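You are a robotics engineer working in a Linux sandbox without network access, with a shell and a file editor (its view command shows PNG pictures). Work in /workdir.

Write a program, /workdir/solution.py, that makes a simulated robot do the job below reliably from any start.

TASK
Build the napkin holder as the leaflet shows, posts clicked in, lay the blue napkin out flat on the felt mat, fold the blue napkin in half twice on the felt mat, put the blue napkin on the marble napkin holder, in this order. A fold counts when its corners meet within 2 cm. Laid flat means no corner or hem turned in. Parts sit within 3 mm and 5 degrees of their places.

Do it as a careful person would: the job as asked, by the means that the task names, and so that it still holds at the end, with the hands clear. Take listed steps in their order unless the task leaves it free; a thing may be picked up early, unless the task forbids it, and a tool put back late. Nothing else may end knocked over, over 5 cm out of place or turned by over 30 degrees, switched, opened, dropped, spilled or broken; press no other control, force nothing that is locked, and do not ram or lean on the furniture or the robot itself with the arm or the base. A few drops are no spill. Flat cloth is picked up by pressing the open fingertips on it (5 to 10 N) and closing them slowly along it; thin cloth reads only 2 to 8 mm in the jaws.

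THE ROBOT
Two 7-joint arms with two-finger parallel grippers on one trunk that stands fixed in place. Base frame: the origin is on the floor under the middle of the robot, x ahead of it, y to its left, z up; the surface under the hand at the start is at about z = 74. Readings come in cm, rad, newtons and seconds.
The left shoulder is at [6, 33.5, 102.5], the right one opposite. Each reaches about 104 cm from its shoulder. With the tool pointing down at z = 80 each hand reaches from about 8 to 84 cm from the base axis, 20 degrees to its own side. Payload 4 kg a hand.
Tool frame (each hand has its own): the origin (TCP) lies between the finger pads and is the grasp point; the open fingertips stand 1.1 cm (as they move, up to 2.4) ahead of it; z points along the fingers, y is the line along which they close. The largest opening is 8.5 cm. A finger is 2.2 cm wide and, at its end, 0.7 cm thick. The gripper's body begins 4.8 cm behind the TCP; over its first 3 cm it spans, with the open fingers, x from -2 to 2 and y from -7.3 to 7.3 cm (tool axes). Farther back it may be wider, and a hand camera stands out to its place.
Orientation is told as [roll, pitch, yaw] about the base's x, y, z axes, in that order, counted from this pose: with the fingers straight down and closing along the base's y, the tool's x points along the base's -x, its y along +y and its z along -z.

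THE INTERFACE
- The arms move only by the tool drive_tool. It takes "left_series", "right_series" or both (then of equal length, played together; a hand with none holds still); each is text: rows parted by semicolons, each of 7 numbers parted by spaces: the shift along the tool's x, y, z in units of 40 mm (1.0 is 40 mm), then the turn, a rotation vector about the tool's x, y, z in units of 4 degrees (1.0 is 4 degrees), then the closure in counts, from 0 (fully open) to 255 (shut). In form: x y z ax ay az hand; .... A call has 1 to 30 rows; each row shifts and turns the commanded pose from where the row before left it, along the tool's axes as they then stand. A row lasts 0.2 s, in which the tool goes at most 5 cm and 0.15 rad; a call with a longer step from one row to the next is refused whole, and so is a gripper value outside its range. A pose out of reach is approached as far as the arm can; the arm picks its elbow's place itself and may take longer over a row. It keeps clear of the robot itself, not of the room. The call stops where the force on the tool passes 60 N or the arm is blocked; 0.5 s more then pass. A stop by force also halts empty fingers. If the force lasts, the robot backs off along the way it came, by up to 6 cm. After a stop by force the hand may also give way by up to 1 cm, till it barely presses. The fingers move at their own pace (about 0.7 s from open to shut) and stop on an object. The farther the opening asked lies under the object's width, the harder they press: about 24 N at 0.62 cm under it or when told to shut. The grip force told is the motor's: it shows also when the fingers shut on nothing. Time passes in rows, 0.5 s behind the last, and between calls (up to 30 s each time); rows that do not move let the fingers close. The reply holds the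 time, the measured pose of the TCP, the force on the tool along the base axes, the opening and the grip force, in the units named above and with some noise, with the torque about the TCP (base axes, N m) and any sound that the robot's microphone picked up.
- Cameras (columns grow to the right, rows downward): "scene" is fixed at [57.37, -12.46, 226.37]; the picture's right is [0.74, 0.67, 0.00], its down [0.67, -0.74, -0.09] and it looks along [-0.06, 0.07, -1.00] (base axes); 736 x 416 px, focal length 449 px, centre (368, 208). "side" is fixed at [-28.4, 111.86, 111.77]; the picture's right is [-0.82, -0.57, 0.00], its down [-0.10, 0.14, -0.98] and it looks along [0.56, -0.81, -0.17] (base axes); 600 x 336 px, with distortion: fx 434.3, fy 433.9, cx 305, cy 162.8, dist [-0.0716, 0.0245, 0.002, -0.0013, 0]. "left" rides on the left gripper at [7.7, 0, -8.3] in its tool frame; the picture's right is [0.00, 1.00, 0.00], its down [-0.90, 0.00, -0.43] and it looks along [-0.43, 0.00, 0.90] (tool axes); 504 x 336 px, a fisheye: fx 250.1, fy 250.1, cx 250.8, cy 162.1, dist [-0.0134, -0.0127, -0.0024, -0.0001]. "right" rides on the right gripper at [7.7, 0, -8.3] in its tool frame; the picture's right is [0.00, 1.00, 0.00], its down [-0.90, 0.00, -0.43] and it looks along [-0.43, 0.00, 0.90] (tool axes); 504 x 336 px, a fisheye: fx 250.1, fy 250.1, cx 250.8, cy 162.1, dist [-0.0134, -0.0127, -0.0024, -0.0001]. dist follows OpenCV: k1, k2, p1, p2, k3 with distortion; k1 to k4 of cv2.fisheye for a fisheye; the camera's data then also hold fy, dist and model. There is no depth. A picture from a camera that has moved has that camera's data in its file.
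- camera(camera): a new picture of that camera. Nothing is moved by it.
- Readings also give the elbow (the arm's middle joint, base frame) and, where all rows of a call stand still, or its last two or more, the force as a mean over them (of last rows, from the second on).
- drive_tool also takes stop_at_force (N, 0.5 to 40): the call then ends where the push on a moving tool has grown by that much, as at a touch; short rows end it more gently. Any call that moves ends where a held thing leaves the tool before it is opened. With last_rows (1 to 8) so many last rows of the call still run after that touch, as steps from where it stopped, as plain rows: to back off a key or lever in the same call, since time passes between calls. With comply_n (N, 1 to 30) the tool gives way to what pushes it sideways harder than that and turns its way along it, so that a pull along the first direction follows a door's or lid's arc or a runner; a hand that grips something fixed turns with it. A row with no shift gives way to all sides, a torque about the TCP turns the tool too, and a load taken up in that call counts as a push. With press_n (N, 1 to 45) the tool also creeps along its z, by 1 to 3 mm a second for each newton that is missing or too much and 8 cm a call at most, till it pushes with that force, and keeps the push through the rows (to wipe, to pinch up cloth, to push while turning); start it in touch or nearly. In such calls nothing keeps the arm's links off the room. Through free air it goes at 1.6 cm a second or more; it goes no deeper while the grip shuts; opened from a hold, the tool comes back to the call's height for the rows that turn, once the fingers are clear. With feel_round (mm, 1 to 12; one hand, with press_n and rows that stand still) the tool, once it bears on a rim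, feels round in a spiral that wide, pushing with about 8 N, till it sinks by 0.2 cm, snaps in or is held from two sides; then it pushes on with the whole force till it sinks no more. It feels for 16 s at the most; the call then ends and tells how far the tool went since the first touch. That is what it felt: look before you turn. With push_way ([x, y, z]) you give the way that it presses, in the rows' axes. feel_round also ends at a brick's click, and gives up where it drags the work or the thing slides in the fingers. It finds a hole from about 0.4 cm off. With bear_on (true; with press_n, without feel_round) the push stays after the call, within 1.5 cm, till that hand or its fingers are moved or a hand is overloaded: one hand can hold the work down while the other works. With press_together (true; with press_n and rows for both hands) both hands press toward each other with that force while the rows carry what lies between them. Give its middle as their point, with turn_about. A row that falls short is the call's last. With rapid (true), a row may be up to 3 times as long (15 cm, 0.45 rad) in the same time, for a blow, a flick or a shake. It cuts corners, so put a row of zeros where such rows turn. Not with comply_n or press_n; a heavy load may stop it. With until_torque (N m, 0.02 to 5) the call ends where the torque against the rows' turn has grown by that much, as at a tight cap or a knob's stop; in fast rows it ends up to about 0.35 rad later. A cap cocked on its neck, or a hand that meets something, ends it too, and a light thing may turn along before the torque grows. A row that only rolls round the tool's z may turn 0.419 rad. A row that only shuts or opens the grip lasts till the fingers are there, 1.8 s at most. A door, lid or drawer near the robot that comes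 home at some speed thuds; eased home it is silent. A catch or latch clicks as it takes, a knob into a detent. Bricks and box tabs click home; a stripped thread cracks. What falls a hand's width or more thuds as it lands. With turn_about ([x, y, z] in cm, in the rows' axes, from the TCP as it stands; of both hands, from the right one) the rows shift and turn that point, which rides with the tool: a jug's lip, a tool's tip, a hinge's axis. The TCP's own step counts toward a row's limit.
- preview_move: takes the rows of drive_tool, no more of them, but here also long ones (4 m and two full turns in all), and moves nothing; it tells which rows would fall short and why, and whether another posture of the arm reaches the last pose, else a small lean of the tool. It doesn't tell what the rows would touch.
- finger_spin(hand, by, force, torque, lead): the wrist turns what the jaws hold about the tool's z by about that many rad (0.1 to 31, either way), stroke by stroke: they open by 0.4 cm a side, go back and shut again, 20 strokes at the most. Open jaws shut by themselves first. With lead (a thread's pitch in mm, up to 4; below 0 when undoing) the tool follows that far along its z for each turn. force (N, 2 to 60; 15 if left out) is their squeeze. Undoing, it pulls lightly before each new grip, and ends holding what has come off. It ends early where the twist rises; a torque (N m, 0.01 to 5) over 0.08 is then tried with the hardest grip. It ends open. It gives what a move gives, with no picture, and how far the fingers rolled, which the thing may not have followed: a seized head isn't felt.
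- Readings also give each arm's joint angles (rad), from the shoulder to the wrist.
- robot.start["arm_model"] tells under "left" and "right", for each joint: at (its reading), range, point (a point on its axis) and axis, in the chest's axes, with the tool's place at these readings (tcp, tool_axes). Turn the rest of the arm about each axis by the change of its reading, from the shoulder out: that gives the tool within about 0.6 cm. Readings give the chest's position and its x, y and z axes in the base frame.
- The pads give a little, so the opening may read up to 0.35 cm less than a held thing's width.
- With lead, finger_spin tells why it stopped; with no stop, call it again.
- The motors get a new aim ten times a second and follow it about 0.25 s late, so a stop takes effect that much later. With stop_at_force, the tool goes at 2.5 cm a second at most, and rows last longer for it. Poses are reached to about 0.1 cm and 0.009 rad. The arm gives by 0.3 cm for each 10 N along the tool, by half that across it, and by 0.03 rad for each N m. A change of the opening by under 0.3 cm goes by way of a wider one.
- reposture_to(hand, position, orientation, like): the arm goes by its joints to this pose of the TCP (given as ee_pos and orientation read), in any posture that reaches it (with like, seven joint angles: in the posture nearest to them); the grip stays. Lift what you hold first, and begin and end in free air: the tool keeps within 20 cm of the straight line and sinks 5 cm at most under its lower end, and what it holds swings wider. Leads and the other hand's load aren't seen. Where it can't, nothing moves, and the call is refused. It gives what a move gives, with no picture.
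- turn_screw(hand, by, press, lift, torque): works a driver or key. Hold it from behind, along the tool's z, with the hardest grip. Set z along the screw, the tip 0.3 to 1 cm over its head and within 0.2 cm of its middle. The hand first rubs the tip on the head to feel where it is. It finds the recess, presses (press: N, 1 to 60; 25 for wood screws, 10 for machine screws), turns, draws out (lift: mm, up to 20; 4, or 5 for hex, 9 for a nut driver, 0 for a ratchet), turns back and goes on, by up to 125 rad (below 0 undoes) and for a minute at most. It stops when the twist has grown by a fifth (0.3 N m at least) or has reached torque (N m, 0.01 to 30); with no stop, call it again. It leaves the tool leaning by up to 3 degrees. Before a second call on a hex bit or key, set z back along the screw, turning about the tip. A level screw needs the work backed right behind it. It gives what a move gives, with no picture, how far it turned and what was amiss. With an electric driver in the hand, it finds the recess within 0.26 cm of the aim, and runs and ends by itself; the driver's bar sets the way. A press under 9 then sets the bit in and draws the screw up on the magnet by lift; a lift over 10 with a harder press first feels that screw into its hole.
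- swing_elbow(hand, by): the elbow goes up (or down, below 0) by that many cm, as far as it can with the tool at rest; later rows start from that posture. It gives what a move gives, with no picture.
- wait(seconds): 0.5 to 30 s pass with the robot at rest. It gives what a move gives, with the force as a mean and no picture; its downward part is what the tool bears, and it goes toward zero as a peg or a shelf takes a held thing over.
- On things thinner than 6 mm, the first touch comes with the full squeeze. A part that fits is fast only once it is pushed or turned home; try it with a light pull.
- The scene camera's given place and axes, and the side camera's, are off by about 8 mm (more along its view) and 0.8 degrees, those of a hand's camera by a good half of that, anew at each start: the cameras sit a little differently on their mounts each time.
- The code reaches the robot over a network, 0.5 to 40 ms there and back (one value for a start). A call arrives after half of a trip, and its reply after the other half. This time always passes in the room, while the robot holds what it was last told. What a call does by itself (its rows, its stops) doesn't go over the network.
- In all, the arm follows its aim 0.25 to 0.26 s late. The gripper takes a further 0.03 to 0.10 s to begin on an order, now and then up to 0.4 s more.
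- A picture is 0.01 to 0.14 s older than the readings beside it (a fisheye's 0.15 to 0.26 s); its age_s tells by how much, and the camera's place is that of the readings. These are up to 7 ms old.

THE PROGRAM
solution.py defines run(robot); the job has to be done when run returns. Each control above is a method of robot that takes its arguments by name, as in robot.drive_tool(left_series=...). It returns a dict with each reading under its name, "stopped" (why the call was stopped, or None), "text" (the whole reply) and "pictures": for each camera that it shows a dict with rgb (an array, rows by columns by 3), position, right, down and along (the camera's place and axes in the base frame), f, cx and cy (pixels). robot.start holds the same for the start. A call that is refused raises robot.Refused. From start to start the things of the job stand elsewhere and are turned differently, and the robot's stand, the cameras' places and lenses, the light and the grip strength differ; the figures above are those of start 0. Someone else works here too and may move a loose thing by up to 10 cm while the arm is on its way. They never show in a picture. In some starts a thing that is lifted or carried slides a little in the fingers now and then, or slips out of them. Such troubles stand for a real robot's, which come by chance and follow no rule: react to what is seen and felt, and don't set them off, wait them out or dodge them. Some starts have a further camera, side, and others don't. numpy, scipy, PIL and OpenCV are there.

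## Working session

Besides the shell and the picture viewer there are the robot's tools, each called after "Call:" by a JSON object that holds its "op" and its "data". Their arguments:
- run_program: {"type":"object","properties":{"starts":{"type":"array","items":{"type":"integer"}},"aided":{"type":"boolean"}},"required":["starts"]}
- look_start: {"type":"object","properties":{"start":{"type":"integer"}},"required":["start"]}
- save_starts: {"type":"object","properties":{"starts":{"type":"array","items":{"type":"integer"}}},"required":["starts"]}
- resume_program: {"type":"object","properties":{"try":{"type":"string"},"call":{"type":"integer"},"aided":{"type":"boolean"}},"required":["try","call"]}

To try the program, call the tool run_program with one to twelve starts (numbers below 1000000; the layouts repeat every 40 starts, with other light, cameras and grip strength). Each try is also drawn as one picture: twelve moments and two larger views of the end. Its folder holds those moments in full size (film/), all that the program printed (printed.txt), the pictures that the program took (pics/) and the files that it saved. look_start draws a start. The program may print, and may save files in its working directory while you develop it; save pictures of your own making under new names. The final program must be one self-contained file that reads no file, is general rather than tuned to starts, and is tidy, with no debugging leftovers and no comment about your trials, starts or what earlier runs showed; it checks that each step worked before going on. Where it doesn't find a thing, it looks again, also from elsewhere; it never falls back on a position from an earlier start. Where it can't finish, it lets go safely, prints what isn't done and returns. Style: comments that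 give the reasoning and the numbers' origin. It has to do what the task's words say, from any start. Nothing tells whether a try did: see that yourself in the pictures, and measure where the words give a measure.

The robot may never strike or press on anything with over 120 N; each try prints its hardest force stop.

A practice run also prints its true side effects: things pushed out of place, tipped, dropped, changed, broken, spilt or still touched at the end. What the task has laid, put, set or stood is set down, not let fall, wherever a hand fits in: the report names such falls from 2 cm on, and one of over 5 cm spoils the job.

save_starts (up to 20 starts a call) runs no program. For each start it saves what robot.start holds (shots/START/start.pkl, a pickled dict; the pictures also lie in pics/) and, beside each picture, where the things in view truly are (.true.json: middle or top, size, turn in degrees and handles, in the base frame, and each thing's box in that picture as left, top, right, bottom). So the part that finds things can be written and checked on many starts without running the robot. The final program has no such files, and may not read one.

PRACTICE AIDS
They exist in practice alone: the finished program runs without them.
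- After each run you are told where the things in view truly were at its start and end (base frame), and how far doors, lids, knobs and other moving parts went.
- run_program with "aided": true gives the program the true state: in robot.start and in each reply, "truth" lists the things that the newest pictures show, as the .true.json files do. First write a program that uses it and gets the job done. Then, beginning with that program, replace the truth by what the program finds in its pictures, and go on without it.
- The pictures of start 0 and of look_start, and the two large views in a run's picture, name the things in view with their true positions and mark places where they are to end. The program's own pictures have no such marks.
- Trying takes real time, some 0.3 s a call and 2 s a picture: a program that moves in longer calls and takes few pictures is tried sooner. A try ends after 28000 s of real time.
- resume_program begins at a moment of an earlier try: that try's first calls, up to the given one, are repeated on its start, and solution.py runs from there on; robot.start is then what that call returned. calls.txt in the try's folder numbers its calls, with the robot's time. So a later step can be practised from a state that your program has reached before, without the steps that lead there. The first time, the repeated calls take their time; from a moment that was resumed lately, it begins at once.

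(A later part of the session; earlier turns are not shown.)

```bash
cd /workdir && cat src/70_fold*
```

```text
# ---------------------------------------------------------------------------------------------
# Folding the napkin and putting it on the holder
# ---------------------------------------------------------------------------------------------

HALF = EDGE / 2
HEM_FLAP, BACK_FLAP = 2.6, 6.3  # so much cloth stands up between the jaws when they clamp the hems or the back
FEED = 1.5
BEYOND = 1.4  # so far outside the edge the second finger waits


class Folder(Cloth):
    """A pinch takes the upper layer alone. To hold several, one hand pins them with one finger, the other
    hand raises their edge against that finger, and the second finger shuts on them: a clamp."""

    def is_folded(self, outline, size):
        """A layer that falls short by some length leaves the other one longer by half of it."""
        note('FOLDED?', self.bench.robot.n, outline.size, outline.share * EDGE ** 2 / np.prod(size), outline.dent, napkin(), fold_gaps())  # DEV
        return np.all(outline.size < np.array(size) + 2.5) and outline.share * EDGE ** 2 > 0.85 * np.prod(size)

    def first_fold(self, outline):
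        """Lift the napkin by the middles of its side hems: both halves hang alike, and are drawn down as one.

        The crease ends on the far side, and the right hand keeps its end. Returns the outline, or None.
        """
        arms, mat, box = self.arms, self.mat, outline.box
        spots = {}
        for hand in HANDS:
            hem = outline.nearest((outline.end(1, SIDE[hand]) + outline.end(-1, SIDE[hand])) / 2)
            spots[hand] = (hem - box.left * SIDE[hand] * 1.3, tool(box.yaw + math.pi / 2))
            self.side[hand] = 0.0
        self.bench.rise("right", 92)
        arms.move({hand: (at(xy, 95), axes) for hand, (xy, axes) in spots.items()})
        self.pinch(spots)
        if not all(map(self.holds_firmly, HANDS)):
            self.unpinch(HANDS)
            return None
        span, axes = self.span(), tool(mat.yaw + math.pi / 2)
        crease = max(60 - mat.middle[0], 1.5)  # where both hands reach the second fold, with the hems on the mat
        aside = np.clip(mat.local(self.bench.holder.middle)[1] + 38.3, 1.3, 5)  # and the knuckles keep off the holder

        def both(ahead, height):
            return {hand: tips(at(mat.place(ahead, aside + SIDE[hand] * span / 2), MAT_Z + height), axes) for hand in HANDS}

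        # The way down runs flat enough to keep the hems trailing, so that they can't curl under.
        if not (self.follow([both(0, 10), both(0, 20), both(crease - 22, 20)], 12, rest=4)
                and self.follow([both(crease - back, height) for back, height in ((20, 16), (14, 9), (6, 3.5), (0, 0.7))],
                                10, rest=2)):
            return None
        self.slip_off("left", mat.ahead, 2.5)
        outline = self.overview("left", mat.place(crease - 15, 3), 100)
        return outline if self.is_folded(outline, (HALF, EDGE)) else None

    def slip_off(self, hand, direction, length, climb=0.0):
        """Open a hand while it moves on, so that the trailing finger doesn't push the cloth back."""
        position, axes = self.arms.aim[hand]
        self.arms.play({hand: [(position + at(direction, climb) * s, axes, grip_for(min(2 * s, 2.0)))
                               for s in np.arange(0.5, length + 0.1, 0.5)]}, lambda: True)
        self.lift_off([hand])
        del self.side[hand]

    def pin(self, hand, edge, inward, flap, axes, feed=0.0):
        """Bear on all layers with the inner finger, `flap` from their edge; the other one just clears the felt.

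        The finger first slides inward by `feed`, and takes the upper layer along.
        """
        opening = flap + BEYOND
        axes = tilt(axes, inward, -0.18 / opening)
        self.land({hand: (edge + inward * (flap - opening / 2 - feed), axes)}, opening, 2)
        if feed:
            self.arms.shift(hand, at(inward * feed, 0), speed=2, press_n=2)
        self.arms.go(hand, rest=3, press_n=5.5, bear_on=True)
        note('PINNED', gaps_now(0))  # DEV

    def clamp(self, hand, inward, flap):
        """Shut the outer finger on the layers that stand up beside the pinning one."""
        arms, opening = self.arms, flap + BEYOND
        position, axes = arms.aim[hand]
        self.side[hand], path = 0.0, []
        for k in np.r_[np.linspace(0, 1, 3 + round(1.2 * opening))[1:], 1, 1, 1]:
            rise = tip_ahead(opening * (1 - k)) - tip_ahead(opening) + 0.25 * k ** 2
            path.append((position + at(inward * k * opening / 2, rise), axes, grip_for(opening * (1 - k))))
        arms.play({hand: path}, lambda: True)
        note('SHUT', arms.opening("left"), arms.opening("right"), gaps_now(1))  # DEV
        return self.holds(hand)

    def second_fold(self, outline):
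        """Carry the right half over onto the left one, by the crease's end and both near corners."""
        arms = self.arms
        near_right, near_left = outline.end(-1, -1), outline.end(-1, 1)
        hem = Frame(near_right, heading(near_left - near_right) - math.pi / 2)
        width, left, ahead = norm(near_left - near_right), at(hem.left, 0), at(hem.ahead, 0)
        pin, held, upright = at(hem.place(1.6, HEM_FLAP), MAT_Z + 0.1), self.fingertips("right"), tool(hem.yaw, 20 * DEG)

        def turned(part):
            """The right hand turns half round with its end of the crease; at first it leans away from the left one."""
            return tilt(tool(hem.yaw + math.pi * (0.5 - part)), hem.ahead, -10 * DEG * (1 - part))

        arms.go("right", *tips(held + UP * 0.6, turned(0)), speed=8)
        arms.go("left", *tips(at(hem.place(1.6, 14), MAT_Z + 7), upright, grip_for(4.0)))  # under the right forearm
        self.pin("left", hem.place(1.6, 0), hem.left, HEM_FLAP, upright)
        reach = norm(pin - held)
        raised = [{"right": tips(pin + left * s + UP * z + ahead * math.sqrt(reach ** 2 - s ** 2 - z ** 2), turned(part))}
                  for s, z, part in ((-1, 4, 0), (2, 7, 0.2), (5, 8, 0.4), (8, 7, 0.5))]
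        if not (self.follow(raised, 8, rest=2) and self.clamp("left", hem.left, HEM_FLAP)):
            self.side.setdefault("left", 0.0)
            return None
        # Each grip goes to its mirror image.
        starts = {"left": pin[:2], "right": held[:2]}
        ends = {hand: xy + hem.left * (width - 2 * hem.local(xy)[1]) for hand, xy in starts.items()}
        goals = []
        for k, height, part in ((0.25, 8, 0.5), (0.5, 10, 0.65), (0.75, 5.5, 0.9), (0.92, 2.4, 1), (1, 1.7, 1)):
            places = {hand: at(starts[hand] + (ends[hand] - starts[hand]) * k, MAT_Z + height) for hand in HANDS}
            places["right"] -= ahead * 1.2 * min(1, (part - 0.5) * 2)  # the ridge in its jaws has turned round too
            leans = [tilt(turned(part), way(outward("right", places["right"])), lean * DEG) for lean in range(0, 31, 5)]
            goals.append({"left": tips(places["left"], tilt(upright, -hem.left, 50 * DEG * (part - 0.5))),
                          "right": tips(places["right"], min(leans, key=lambda axes: strain("right", *tips(places["right"], axes))))})
        if not self.follow(goals, 10, rest=2):
            return None
        note('DOWN2', self.bench.robot.n, gaps_now(1))  # DEV
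        self.slip_off("left", hem.left, 3.0, 0.3)
        self.slip_off("right", hem.ahead, 2.5)
        self.bench.find_base()
        outline = self.overview("left", hem.place(7, width * 0.75), 94)
        return outline if self.is_folded(outline, (HALF, HALF)) else None

    def clamp_back(self, outline):
        """Clamp all four layers with the right hand; the left one raises the back by its near end."""
        arms, box = self.arms, outline.box
        back = outline.nearest((outline.end(-1, -1) + outline.end(1, -1)) / 2) + box.ahead * 0.5
        spot = outline.nearest(outline.end(-1, -1) + box.ahead * 2.0) + box.left * (2.6 - PINCH / 2)
        helping, holding = tilt(tool(box.yaw + math.pi, -25 * DEG), box.left, 3 * DEG), tool(box.yaw, -5 * DEG)
        arms.straighten("left", SWIVEL["left"], 0.3)
        arms.go("left", *tips(at(spot, MAT_Z + 7), helping, grip_for(PINCH)))
        arms.go("right", *tips(at(back - box.left * 12 + box.ahead * 3, MAT_Z + 14), holding, 0))
        self.pin("right", back, box.left, BACK_FLAP, holding, FEED)
        # The inner finger pushes a little toward the hems, or the pinch would draw the upper layer from them.
        self.side["left"] = 0.0
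        self.pinch({"left": (spot, helping)}, 5, at(box.left, 0) * (PINCH / 2 + 0.6))
        note('HELP', gaps_now(0))  # DEV
        start = arms.aim["left"][0]
        raised = [{"left": (start + at(box.left * left + box.ahead * ahead, up), None)}
                  for left, ahead, up in ((0.3, 0.2, 2), (1.5, 0.6, 3.8), (3.1, 1.0, 4.6))]
        clamped = self.follow(raised, 6, rest=2) and self.clamp("right", box.left, BACK_FLAP)
        self.side.setdefault("right", 0.0)
        arms.go("left", grip=grip_for(2.5), rest=1)
        del self.side["left"]
        arms.shift("left", at(-box.ahead * 4, 7), speed=12)
        self.bench.park("left")
        return clamped

    def put_on_holder(self, outline):
        """Carry the folded napkin by its back to the holder and draw it down on the marble. True if it lies well.

        Cloth catches on the rails, so it comes in between the near posts. It first hangs beyond the
        table, whose edge then turns all its hems back alike.
        """
        arms, holder = self.arms, self.bench.holder
        if not self.clamp_back(outline):
            return False
        start, yaw, line = self.fingertips("right"), outline.box.yaw, 0.7  # the open side spreads wider
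        lifted = [(start + at(outline.box.left * left, up), tool(yaw)) for left, up in ((1, 3.5), (2, 8.5))]
        lifted += [(at(self.mat.place(-3, 3), MAT_Z + 15), tool(yaw)), (at(holder.place(0, 24), 100), tool(holder.yaw))]
        axes = tool(holder.yaw + math.pi / 2)

        def over(ahead, z, lean=0.0, left=line):
            return at(holder.place(ahead, left), z), tilt(axes, -holder.ahead, lean * DEG)

        for way_points, speed in ((lifted, 10), ([over(-22, 100, 25), over(-22, 86.5, 25)], 15),
                                  ([over(-13, 86.5, 10), over(-8, 86), over(-2, 82), over(3.8, MARBLE_Z + 1)], 7)):
            if not self.follow([{"right": tips(*pose)} for pose in way_points], speed, rest=2):
                return False
            note('STAGE', gaps_now(0))  # DEV
        note('DOWN3', self.bench.robot.n, gaps_now(1))  # DEV
        # The hand wipes forward as it rises, so that the flap falls that way.
        position = arms.aim["right"][0]
        arms.play({"right": [(position + at(holder.ahead * ahead, up), tilt(axes, -holder.ahead, lean * DEG), grip_for(opening))
                             for ahead, up, lean, opening in ((0.5, 0.2, 7, 1.2), (1.2, 0.5, 14, 1.8), (1.8, 1.4, 15, 2), (2.6, 2.7, 15, 2),
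                                                              (3.6, 4, 15, 2), (4.8, 5, 15, 2), (6, 6, 15, 2), (7, 7.5, 15, 2))]},
                  lambda: True)
        del self.side["right"]
        outline = self.on_holder()
        return bool(outline) and self.is_folded(outline, (HALF, HALF)) and np.abs(holder.local(outline.rim)).max() < MARBLE_HALF

    def on_holder(self):
        """The outline of what lies on the marble."""
        holder = self.bench.holder
        self.bench.rise("right", 92)
        view = self.bench.look_at("right", at(holder.middle, MARBLE_Z), 96, holder.yaw, 20 * DEG, 0)
        outline = find_napkin([view], holder.middle, 20, MARBLE_Z + 0.3)
        note('PUT', outline and holder.local(outline.box.middle), outline and outline.box.yaw / DEG)  # DEV
        return outline

    def fetch_back(self):
        """If the napkin lies on the holder, bring it to the mat again."""
        holder = self.bench.holder
        self.bench.park("left")
        for depth in (0.0, 1.5, 3.0):
            outline = self.on_holder()
            cells = outline.cells[np.abs(holder.local(outline.cells)).max(1) < 9] if outline else []
            if len(cells) * 0.15 ** 2 < 25:
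                return
            xy = holder.place(*np.clip(holder.local(cells.mean(0)) + (depth, 0), -4, 4))
            self.side["right"] = 0.0
            self.arms.go("right", *tips(at(xy, 90), tool(holder.yaw), grip_for(PINCH)))
            self.pinch({"right": (xy, tool(holder.yaw))})
            if self.holds("right"):
                self.draw_out("right")
            self.release(["right"])
```

```bash
cd /workdir && cat src/60_spread*
```

```text
# ---------------------------------------------------------------------------------------------
# Handling the napkin
# ---------------------------------------------------------------------------------------------

PINCH = 3.6  # opening from which flat cloth buckles up into a ridge that the jaws can hold
# A corner is pinched so that this ridge runs along one hem and out through the other, where it is free
# to rise. The middle between the fingers keeps so far from these hems that both stand wholly on cloth.
FROM_HEM, FROM_SIDE = 2.9, 1.5
# The knuckles, the finger links and the camera's housing, in the tool's axes.
HAND_HULL = np.array([(x, y * side, z) for side in (-1, 1)
                      for x, y, z in ((-2, 7.3, -4.8), (2, 7.3, -4.8), (0, 4.5, -1), (10.5, 2.5, -7))])
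Pinch = namedtuple("Pinch", "cost xy axes side")
# Where a corner is to go, the heading of the cloth from it there, and the side (1 is left) of the
# corner's middle line on which the hem lies that is to be held.
Goal = namedtuple("Goal", "xy runs hem")


class Cloth:
    """What the hands can do with cloth."""

    def __init__(self, bench):
        self.bench, self.arms, self.mat = bench, bench.arms, bench.mat
        self.side = {}  # for each hand that is shut on cloth: its camera's side, counted from the way the cloth runs

    def holds(self, hand):
        """Cloth reads 0.8 mm or more, empty jaws under 0.3 mm."""
        return hand in self.side and 0.045 < self.arms.opening(hand) < 1.6

    def holds_firmly(self, hand):
        """A ridge that reaches well up between the pads reads 1.5 mm or more."""
        return self.holds(hand) and self.arms.opening(hand) > 0.145

    def overview(self, hand, xy, z=116):
        """The napkin's outline, looked for from elsewhere too if it isn't seen whole at the given place."""
        bench, mat = self.bench, self.mat
        bench.rise(hand, 88)
        self.arms.straighten(hand, SWIVEL[hand], 0.6)
        for place in (xy, mat.place(2, 25 if hand == "left" else -5), mat.place(8, 5)):
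            views = [bench.look_at(hand, at(place, MAT_Z), z, mat.yaw, 20 * DEG, 0)]
            outline = find_napkin(views, mat.place(2, 3), (32, 54), MAT_Z + 0.2)
            if outline and len(outline.cut):
                views.append(bench.look_at(hand, at((place + outline.cut.mean(0)) / 2, MAT_Z), z, mat.yaw, 20 * DEG))
                outline = find_napkin(views, mat.place(2, 3), (32, 54), MAT_Z + 0.2)
            if outline and outline.share > 0.08:
                note('OUTLINE', outline.share, mat.local(outline.box.middle), outline.size, outline.box.yaw / DEG, outline.dent, [round(c.angle / DEG) for c in outline.corners], napkin())  # DEV
                return outline
        raise Failed("the napkin was not found")

    def cramped(self, position, axes):
        """How deep the hand would reach into the space of the holder's rails and posts."""
        points = position + HAND_HULL @ axes.T
        depth = np.c_[SOCKET_OFF + 1.6 - np.abs(self.bench.holder.local(points)), RAIL_SEATED_Z + 2 - points[:, 2]]
        return max(0.0, depth.min(1).max())

    def pinch_pose(self, hand, corner, goal, deeper=0.0):
        """Where and how to pinch a corner.

        Where the arm's range or the holder forbid the best pose, the ridge runs along the other hem or askew.
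        """
        turning = wrap(goal.runs - heading(corner.inward)) - outward(hand, goal.xy) + outward(hand, corner.xy)
        narrowing = (FROM_HEM + PINCH / 2) / math.tan(np.clip(corner.angle, 60 * DEG, 90 * DEG))
        options = []
        for hem, half, askew in itertools.product((1, -1), (0, math.pi), (0, 20 * DEG, -20 * DEG)):
            along = heading(corner.inward) + hem * corner.angle / 2
            xy = Frame(corner.xy, along).place(FROM_SIDE + narrowing + deeper + abs(askew), -hem * (FROM_HEM + deeper))
            side = along + half + askew
            pose = tips(at(xy, MAT_Z), level(hand, at(xy, MAT_Z), side))
            wound = wrap(side - outward(hand, xy))
            cost = (self.bench.trouble(hand, *pose) + 5 * self.cramped(*pose) + 3 * abs(askew) + 0.05 * half
                    + 1.5 * (hem != goal.hem) + 4 * max(0, max(abs(wound), abs(wound + turning)) - 140 * DEG)
                    + 5 * (not self.is_level_under(xy, side)))
            options.append(Pinch(cost, xy, pose[1], hem * 45 * DEG + half + askew))
        return min(options, key=lambda option: option.cost)

    def is_level_under(self, xy, side):
        """Whether both fingers stand on one level there: a finger jams on the mat's edge."""
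        spots = [Frame(xy, side).place(a, b) for a in (-0.9, 0.9) for b in (-2.3, 2.3)]
        return len({self.bench.floor(spot) for spot in spots}) == 1

    def close_look(self, hand, corner, goal):
        """The same corner seen from close by, or None if the napkin is no longer there."""
        floor = self.bench.floor(corner.xy)
        side = heading(self.pinch_pose(hand, corner, goal).axes[:, 0])
        self.bench.rise(hand, 86)
        view = self.bench.look_at(hand, at(corner.xy + corner.inward, floor), 88, side, 10 * DEG, 0)
        outline = find_napkin([view], corner.xy, 10, floor + 0.25)
        if outline is None:
            return None
        near = [other for other in outline.corners if norm(other.xy - corner.xy) < 2.5]
        if near:
            return min(near, key=lambda other: norm(other.xy - corner.xy))
        return corner if outline.covers(corner.xy + corner.inward * 2)[0] else None

    def land(self, spots, opening, force):
        """Bring the fingertips down on {hand: (xy, axes)} till each feels a force."""
        floors = {hand: self.bench.floor(xy) for hand, (xy, _) in spots.items()}
        for hand in spots:
            self.bench.rise(hand, floors[hand] + 6)
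        for height, speed in ((6.0, 20), (1.6, 10)):
            self.arms.move({hand: (at(xy, floors[hand] + height) - tip_ahead(opening) * axes[:, 2], axes, grip_for(opening))
                            for hand, (xy, axes) in spots.items()}, speed=speed)
        for hand in spots:
            self.arms.shift(hand, -UP * 2.8, speed=3, stop_at_force=force)

    def pinch(self, spots, force=8, drift=np.zeros(3)):
        """Press the open fingertips on the cloth at {hand: (xy, axes)} and close them slowly.

        The hand moves by `drift` as they close, so that one finger can stay where it is.
        """
        arms = self.arms
        self.land(spots, PINCH, 3)
        steps = np.r_[0, 0, np.linspace(0, 1, 9), 1]  # smaller steps would go by way of wider openings
        arms.play({hand: [(arms.aim[hand][0] + drift * k, arms.aim[hand][1], grip_for(PINCH * (1 - k))) for k in steps]
                   for hand in spots}, press_n=force)
        arms.move({hand: (arms.position(hand) + UP * 0.3, None) for hand in spots}, rest=2)
        note('PINCHED', {hand[0]: arms.opening(hand) for hand in spots})  # DEV

    def unpinch(self, hands, slide=0.0):
        """Undo pinches: bear on the cloth and open, so that the outer finger spreads the ridge toward the hem.

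        The inner finger stays where it is, or follows by `slide` and draws the cloth behind it straight.
        """
        arms, paths = self.arms, {}
        for hand in hands:
            arms.shift(hand, -UP * 2.0, speed=3, stop_at_force=2)
        for hand in hands:
            position, axes = arms.aim[hand]
            closing = at(unit(axes[:2, 1]), 0)
            out = closing * np.clip(-2 * closing[:2] @ way(self.runs(hand)), -1, 1)
            paths[hand] = [(position + out * (2.1 + slide) * k, axes, grip_for(4.2 * k)) for k in np.r_[0, np.linspace(0, 1, 10), 1]]
            del self.side[hand]
        arms.play(paths, lambda: True, press_n=4)
        self.lift_off(hands)

    def take_corners(self, corners, goals):
        """Pinch {hand: corner}, again and deeper where the jaws get no firm hold. True if all hold cloth."""
        for deeper in (0.0, 0.4, 1.0):
            loose, spots = [hand for hand in corners if not self.holds_firmly(hand)], {}
            if deeper:
                self.unpinch(loose)
            for hand in loose:
                corner = self.close_look(hand, corners[hand], goals[hand])
                note('CORNER', hand, corner and (corner.xy.round(1).tolist(), round(heading(corner.inward) / DEG), round(corner.angle / DEG)), corner and corner_off(corner.xy))  # DEV
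                if corner is None:
                    return False
                cost, xy, axes, self.side[hand] = self.pinch_pose(hand, corner, goals[hand], deeper)
                note('POSE', cost, round(self.side[hand] / DEG), goals[hand].hem)  # DEV
                spots[hand] = (xy, axes)
                self.arms.go(hand, *tips(at(xy, 84), axes, grip_for(PINCH)))
            self.pinch(spots)
            if all(map(self.holds_firmly, corners)):
                break
        return all(map(self.holds, corners))

    def fingertips(self, hand):
        position, axes = self.arms.pose(hand)
        return position + 2.45 * axes[:, 2]

    def runs(self, hand):
        """The heading in which the cloth runs from the hand that holds it."""
        axes = self.arms.aim[hand][1]
        upright = turn(unit(np.cross(axes[:, 2], -UP)) * math.acos(np.clip(-axes[2, 2], -1, 1))) @ axes
        return heading(upright[:, 0]) - self.side[hand]

    def span(self):
        return norm((self.fingertips("left") - self.fingertips("right"))[:2])

    def follow(self, goals, speed, rest=0):
        """Move through goals with cloth in the hands; False if it is lost."""
        def held():
            return all(map(self.holds, goals[0]))

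        return held() and self.arms.move(goals, speed=speed, rest=rest, still_held=held) and held()

    def carry(self, ways, speed=15, rest=0, lean=easy):
        """The same for [{hand: (place of the fingertips, heading of the cloth from them)}]."""
        return self.follow([{hand: tips(position, lean(hand, position, runs + self.side[hand]))
                             for hand, (position, runs) in goal.items()} for goal in ways], speed, rest)

    def let_go(self):
        """Put down what the hands hold, open them and lift them off."""
        arms, mat = self.arms, self.mat
        hanging = [hand for hand in HANDS if self.holds(hand) and self.fingertips(hand)[2] > MAT_Z + 3]
        if len(hanging) == 1:
            hand, other = hanging[0], HANDS[hanging[0] == "left"]
            self.release([other])
            self.bench.park(other)
            self.draw_out(hand)
        elif hanging:
            middle = (self.fingertips("left") + self.fingertips("right")) / 2
            back = mat.place(*np.clip(mat.local(middle), (-5, 0), (5, 20))) - middle[:2]
            arms.move([{hand: (arms.aim[hand][0] + at(back, down), None) for hand in HANDS}
                       for down in (0, MAT_Z + 3 - middle[2])], speed=12)
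        self.release(HANDS)

    def draw_out(self, hand):
        """Let the napkin hang from one hand and draw it down toward that hand's side.

        The left hand has room for 14 cm of drag. The napkin hangs up to 48 cm.
        """
        mat, runs = self.mat, self.mat.yaw - SIDE[hand] * math.pi / 2
        ahead = max(-6.0, 50 - mat.middle[0])
        if hand == "left":
            up, down = ((12, 49.5), (-15, 52.5)), ((-2, 47), (14, 35), (45, 3.5), (49, 1.5))
        else:
            up, down = ((5, 51), (30, 51)), ((22, 45), (-13, 6), (-15, 1.5))
        now = self.fingertips(hand)
        clear = 126 if self.mat.local(now)[1] < -20 else 98  # over the holder, it must first hang clear of the rails
        up, down = ([at(mat.place(ahead, left), MAT_Z + height) for left, height in part] for part in (up, down))
        return (self.carry([{hand: (position, runs)} for position in [at(now, max(now[2], clear))] + up], speed=20, rest=3)
                and self.carry([{hand: (position, runs)} for position in down]))

    def release(self, hands):
        """Open the hands that are shut and lift them off."""
        arms = self.arms
        hands = [hand for hand in hands if self.side.pop(hand, None) is not None]
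        if hands:
            arms.move({hand: (None, None, grip_for(PINCH)) for hand in hands}, rest=1)
            self.lift_off(hands)

    def lift_off(self, hands):
        self.arms.move({hand: (self.bench.above(hand, self.arms.aim[hand][0][2] + 7), None) for hand in hands}, speed=12)


# ---------------------------------------------------------------------------------------------
# Laying the napkin out
# ---------------------------------------------------------------------------------------------

class Track(Frame):
    """A way along which both hands draw the napkin down, from `first` to `last`."""

    def __init__(self, middle, yaw, first, last):
        super().__init__(middle, yaw)
        self.first, self.last = first, last

    def goal(self, hand, ahead=0.0, span=EDGE, runs=135 * DEG):
        """Where a hand is on this way, with the cloth running off at the angle `runs` from it."""
        side = SIDE[hand] * (1 if self.ahead[0] > 0 else -1)
        return Goal(self.place(ahead, side * span / 2), self.yaw - side * runs, side)


class Spreader(Cloth):
    """Hanging cloth sorts itself: its lowest tip is a true corner, and that trails when the cloth is
    drawn down over the table. So any grip gives one corner, the two grips together give its neighbour,
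    and two neighbours open the whole napkin."""

    def __init__(self, bench):
        super().__init__(bench)
        mat = self.mat
        # The held hem ends 4.7 cm beyond `last`, and upright hands reach to x = 74.5. On the way back, the
        # napkin starts clear of the leaflet; hung by a diagonal, it keeps left of the leaflet and the holder.
        self.forward = Track(mat.middle, mat.yaw, -24, min(13.6, 74.5 - mat.middle[0]))
        self.backward = Track(mat.middle, mat.yaw + math.pi, -18.5, 15.0)
        self.diagonal = Track(mat.place(0, 13), mat.yaw + math.pi, -20, 13)

    def spread(self):
        """Work on the napkin till it lies flat on the mat; returns its outline."""
        bench, mat = self.bench, self.mat
        bench.park("right")
        outline, held_at, smoothed, stuck = self.overview("left", mat.place(0, 15)), [], 0, 0
        for _ in range(14):
            if self.is_flat(outline):
                return outline
            hem = None
            try:
                if smoothed < 2 and self.nearly_flat(outline):
                    smoothed += 1
                    self.smooth(outline)
                else:
                    hem, smoothed = self.best_hem(outline, held_at) if stuck < 2 else None, 0
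                    held_at = self.lay_by_hem(*hem) if hem else self.unravel(outline)
                    note('DONE', bool(held_at), self.bench.robot.n, self.arms.state['clock'])  # DEV
            except bench.robot.Refused:
                held_at = []
            self.let_go()
            bench.park("right")
            outline = self.overview("left", mat.place(-4, 2))
            stuck = stuck + 1 if hem and outline.share < 0.7 else 0
        raise Failed("the napkin does not lie flat")

    def is_flat(self, outline):
        """A corner turned in is blunt and shortens a diagonal; a hem turned in shortens or dents a side."""
        ends = outline.ends
        side, diagonal = (np.linalg.norm(ends - np.roll(ends, k, axis=0), axis=1).min() for k in (1, 2))
        on_mat = np.all(np.abs(self.mat.local(outline.rim)) < MAT_HALF)
        sharp = all(any(norm(corner.xy - end) < 1 and 74 * DEG < corner.angle < 104 * DEG for corner in outline.corners)
                    for end in ends)
        note('FLAT?', outline.share, side, diagonal, outline.dent, on_mat, sharp)  # DEV
        return (on_mat and sharp and outline.share > 0.945 and outline.dent < 1.2
                and side > EDGE - 1.5 and diagonal > EDGE * math.sqrt(2) - 2.6)

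    def nearly_flat(self, outline):
        """Whether each corner lies open and within a short slide of its place."""
        for signs in itertools.product((-1, 1), repeat=2):
            end = outline.end(*signs)
            if norm(self.mat.local(end) - np.array(signs) * EDGE / 2) > 6.5 or not any(
                    norm(corner.xy - end) < 1.5 and 62 * DEG < corner.angle < 110 * DEG for corner in outline.corners):
                return False
        return outline.share > 0.86

    def smooth(self, outline):
        """Slide the corners out to those of a true square with shut fingertips, which draws out the slack."""
        arms, mat = self.arms, self.mat
        off = mat.local(outline.box.middle)
        middle = np.clip(off, -1.0, 1.0)
        first = -1 if off[0] > 0 else 1  # pull the napkin toward the mat's middle rather than push it
        for ahead in (first, -first):
            if ahead != first:
                self.bench.park("right")
                outline = self.overview("left", mat.place(-4, 0))
                if self.is_flat(outline):
                    return
            spots, slides = {}, {}
            for hand in HANDS:
                signs = np.array([ahead, SIDE[hand]])
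                end = outline.end(*signs)
                xy = end + unit(outline.cells[np.linalg.norm(outline.cells - end, axis=1) < 5].mean(0) - end) * 2.2
                slides[hand] = at(mat.place(*(middle + signs * EDGE / 2)) - end, 0)
                spots[hand] = (xy, easy(hand, at(xy + slides[hand][:2] / 2, MAT_Z), mat.yaw + 60 * DEG))
            note('SMOOTH', ahead, *slides.values())  # DEV
            self.bench.rise("right", 92)
            arms.move({hand: tips(at(xy, 88), axes, 255) for hand, (xy, axes) in spots.items()})
            self.land(spots, 0.0, 2)
            arms.move({hand: (arms.aim[hand][0] + slides[hand], None) for hand in HANDS}, speed=4, press_n=3)
            self.lift_off(HANDS)

    def best_hem(self, outline, held_at):
        """Two corners that look like the ends of one hem, by hand, and the track to lay them down on.

        Those last held are the least likely to lie open. The same face stays up on either track, so
        that the pinched corners don't roll over.
        """
        options = []
        for a, b in itertools.permutations(filter(self.can_pinch, outline.corners), 2):
            moving = left_of(unit(b.xy - a.xy))  # from the cloth across the hem; seen this way, a lies on the left
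            if 27 < norm(b.xy - a.xy) < 39.5 and np.mean((outline.cells - a.xy) @ moving > 2) < 0.06:
                onward = abs(wrap(heading(moving) - self.mat.yaw)) < 112 * DEG
                track, corners = (self.forward, dict(zip(HANDS, (a, b)))) if onward else (self.backward, dict(zip(HANDS, (b, a))))
                pinches = {hand: self.pinch_pose(hand, corner, track.goal(hand)) for hand, corner in corners.items()}
                cost = (abs(norm(b.xy - a.xy) - EDGE + 1) / 4 + 0.4 * abs(wrap(heading(moving) - track.yaw))
                        + 0.5 * crowding({hand: tips(at(pinch.xy, MAT_Z), pinch.axes) for hand, pinch in pinches.items()}))
                for hand, corner in corners.items():
                    cost += (abs(corner.angle - 90 * DEG) / (20 * DEG) + 0.4 * pinches[hand].cost
                             + 0.6 * any(norm(corner.xy - xy) < 8 for xy in held_at))
                options.append((cost, corners, track))
        note('HEMS', [(round(o[0], 1), round(o[2].yaw / DEG), [self.mat.local(c.xy).round().tolist() for c in o[1].values()]) for o in options])  # DEV
        options = [option for option in options if option[0] < 9]
        return min(options, key=lambda option: option[0])[1:] if options and outline.share > 0.46 else None

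    def can_pinch(self, corner):
        """Whether there is level table under this corner, away from the holder."""
        spot = corner.xy + corner.inward * 3.3
        ahead, left = self.mat.local(spot)
        return (-19.5 < ahead < 24 and -20 < left < 48.5
                and any(self.is_level_under(spot, heading(corner.inward) + hem * corner.angle / 2) for hem in (1, -1)))

    def unravel(self, outline):
        """From any heap to a napkin laid down by two neighbouring corners. Returns where they lie, or []."""
        mat, bench = self.mat, self.bench
        goal = Goal(mat.place(0, 15), mat.yaw - math.pi / 2, 1)

        def merit(corner):
            """The farther out a tip lies, the likelier it is a true corner."""
            pinch = self.pinch_pose("left", corner, goal)
            poses = {"left": tips(at(pinch.xy, MAT_Z), pinch.axes), "right": self.arms.aim["right"]}
            return norm(corner.xy - outline.middle) - pinch.cost - 3 * crowding(poses)

        ends = [corner for corner in outline.corners if self.can_pinch(corner) and corner.angle < 115 * DEG]
        corner = max(ends, key=merit, default=Corner(outline.middle + mat.left * 3, -mat.left, math.pi))
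        for tries_left in (2, 1, 0):
            if not (self.take_corners({"left": corner}, {"left": goal}) and self.draw_out("left")):
                return []
            outline = self.overview("right", mat.place(-5, 8), 108)
            held = self.fingertips("left")[:2]
            corner = outline.tip(unit(outline.middle - held))
            span = norm(corner.xy - held) - FROM_HEM
            note('SINGLE', span, corner.angle / DEG, corner_off(corner.xy), corner_off(held))  # DEV
            if self.can_pinch(corner) and (span > 34.5 and 60 * DEG < corner.angle < 110 * DEG or not tries_left):
                break
            self.release(["left"])
            bench.park("right")
        else:
            return []
        if not self.take_corners({"right": corner}, {"right": self.forward.goal("right")}):
            return []
        # The farthest that a corner of a square can hang below a chord that starts at its neighbour.
        hang = min(EDGE ** 2 / (self.span() + 3), EDGE - 2)
        if not (self.hang_up(self.diagonal, self.span() - 1, hang, 90 * DEG) and self.draw_down(self.diagonal, hang, 90 * DEG)):
            return []
        self.release(["left"])
        corner = self.overview("left", mat.place(0, 18), 108).tip(mat.ahead)
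        length = norm(corner.xy - self.fingertips("right")[:2])
        note('APEX', length, corner.angle / DEG, corner_off(corner.xy), corner_off(self.fingertips("right")))  # DEV
        # Two layers may lie there; set well inside the hems, the fingers take the upper one alone.
        if 24 < length < EDGE + 2 and self.take_corners({"left": corner}, {"left": self.forward.goal("left")}):
            return self.lay_out(self.forward)
        return []

    def both(self, track, ahead, height, span, runs):
        goals = {hand: track.goal(hand, ahead, span, runs) for hand in HANDS}
        return {hand: (at(goal.xy, MAT_Z + height), goal.runs) for hand, goal in goals.items()}

    def hang_up(self, track, span, hang, runs):
        """Lift the napkin between both hands till it hangs free over the start of a track."""
        now = {hand: self.fingertips(hand)[:2] for hand in HANDS}
        middle = (now["left"] + now["right"]) / 2
        turned = wrap(heading(now["left"] - now["right"]) - heading(track.goal("left").xy - track.goal("right").xy))
        slack = min(self.span() - 2, span)
        ways = [{hand: (at(now[hand] + unit(middle - now[hand]), MAT_Z + 10), self.runs(hand)) for hand in HANDS}]
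        # It swings round over the middle of the mat, away from the leaflet and the rails.
        over = self.mat.place(*np.clip(self.mat.local(middle), (-6, 2), (2, 20)))
        for place, k, height in (((middle + over) / 2, 0.7, 0.6), (over, 0.35, 0.9), (over, 0.0, 1.05)):
            swung = self.both(Track(place, track.yaw, 0, 0), 0, hang * height, slack, runs)
            ways.append({hand: (at(place, 0) + turn(UP * turned * k) @ (position - at(place, 0)), cloth + turned * k)
                         for hand, (position, cloth) in swung.items()})
        return self.carry(ways) and self.carry([self.both(track, track.first, hang + 2.5, span, runs)], speed=12, rest=3)

    def draw_down(self, track, hang, runs, low=0.7):
        """Lay the hanging napkin along a track, a little flatter than 45 degrees so that its end trails."""
        span, travel = self.span(), min(track.last - track.first, hang + 8)
        steps = ((0, 1), (0.28, 0.75), (0.53, 0.5), (0.75, 0.25), (0.95, 0))
        ways = [self.both(track, track.first + travel * k, hang * height + max(0.7, low * (1 - height)), span, runs)
                for k, height in steps]
        return self.carry(ways + [self.both(track, track.last, low, span, runs)], speed=12)

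    def lay_by_hem(self, corners, track):
        self.bench.rise("left", 90)
        return self.lay_out(track) if self.take_corners(corners, {hand: track.goal(hand) for hand in HANDS}) else []

    def lay_out(self, track):
        """Hang the napkin up by the hem between the hands, stretch that and lay it down. Returns where they let go."""
        arms, hang, runs = self.arms, EDGE - FROM_HEM - PINCH / 2, 135 * DEG
        longest = EDGE - 2 * FROM_SIDE + 1.5
        if not self.hang_up(track, min(self.span() - 1, longest - 4), hang, runs):
            return []
        # A hem pulls with 1.5 N when it is straight, and a firm pinch holds 4 N.
        apart = at(unit((self.fingertips("left") - self.fingertips("right"))[:2]), 0) * (longest - self.span()) / 2
        arms.move({hand: (arms.aim[hand][0] + apart * SIDE[hand], None) for hand in HANDS}, speed=0.7, stop_at_force=1.5)
        note('LAY', round(track.yaw / DEG), self.span(), arms.force("left"), arms.force("right"), arms.opening("left"), arms.opening("right"))  # DEV
        arms.move({hand: (arms.aim[hand][0] - unit(apart) * 0.2 * SIDE[hand], None) for hand in HANDS})
        # The strip beyond the pinches hangs down. It stays off the felt, and meets it on a short way back.
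        if not (self.draw_down(track, hang, runs, 2.0)
                and self.carry([self.both(track, track.last - 1.3, 0.6, self.span() - 0.2, runs)], speed=6, lean=level)):
            return []
        held_at = [self.fingertips(hand)[:2] for hand in HANDS]
        note('LAID', self.bench.robot.n, gaps_now(1))  # DEV
        self.unpinch(HANDS, 1.6)
        return held_at
```

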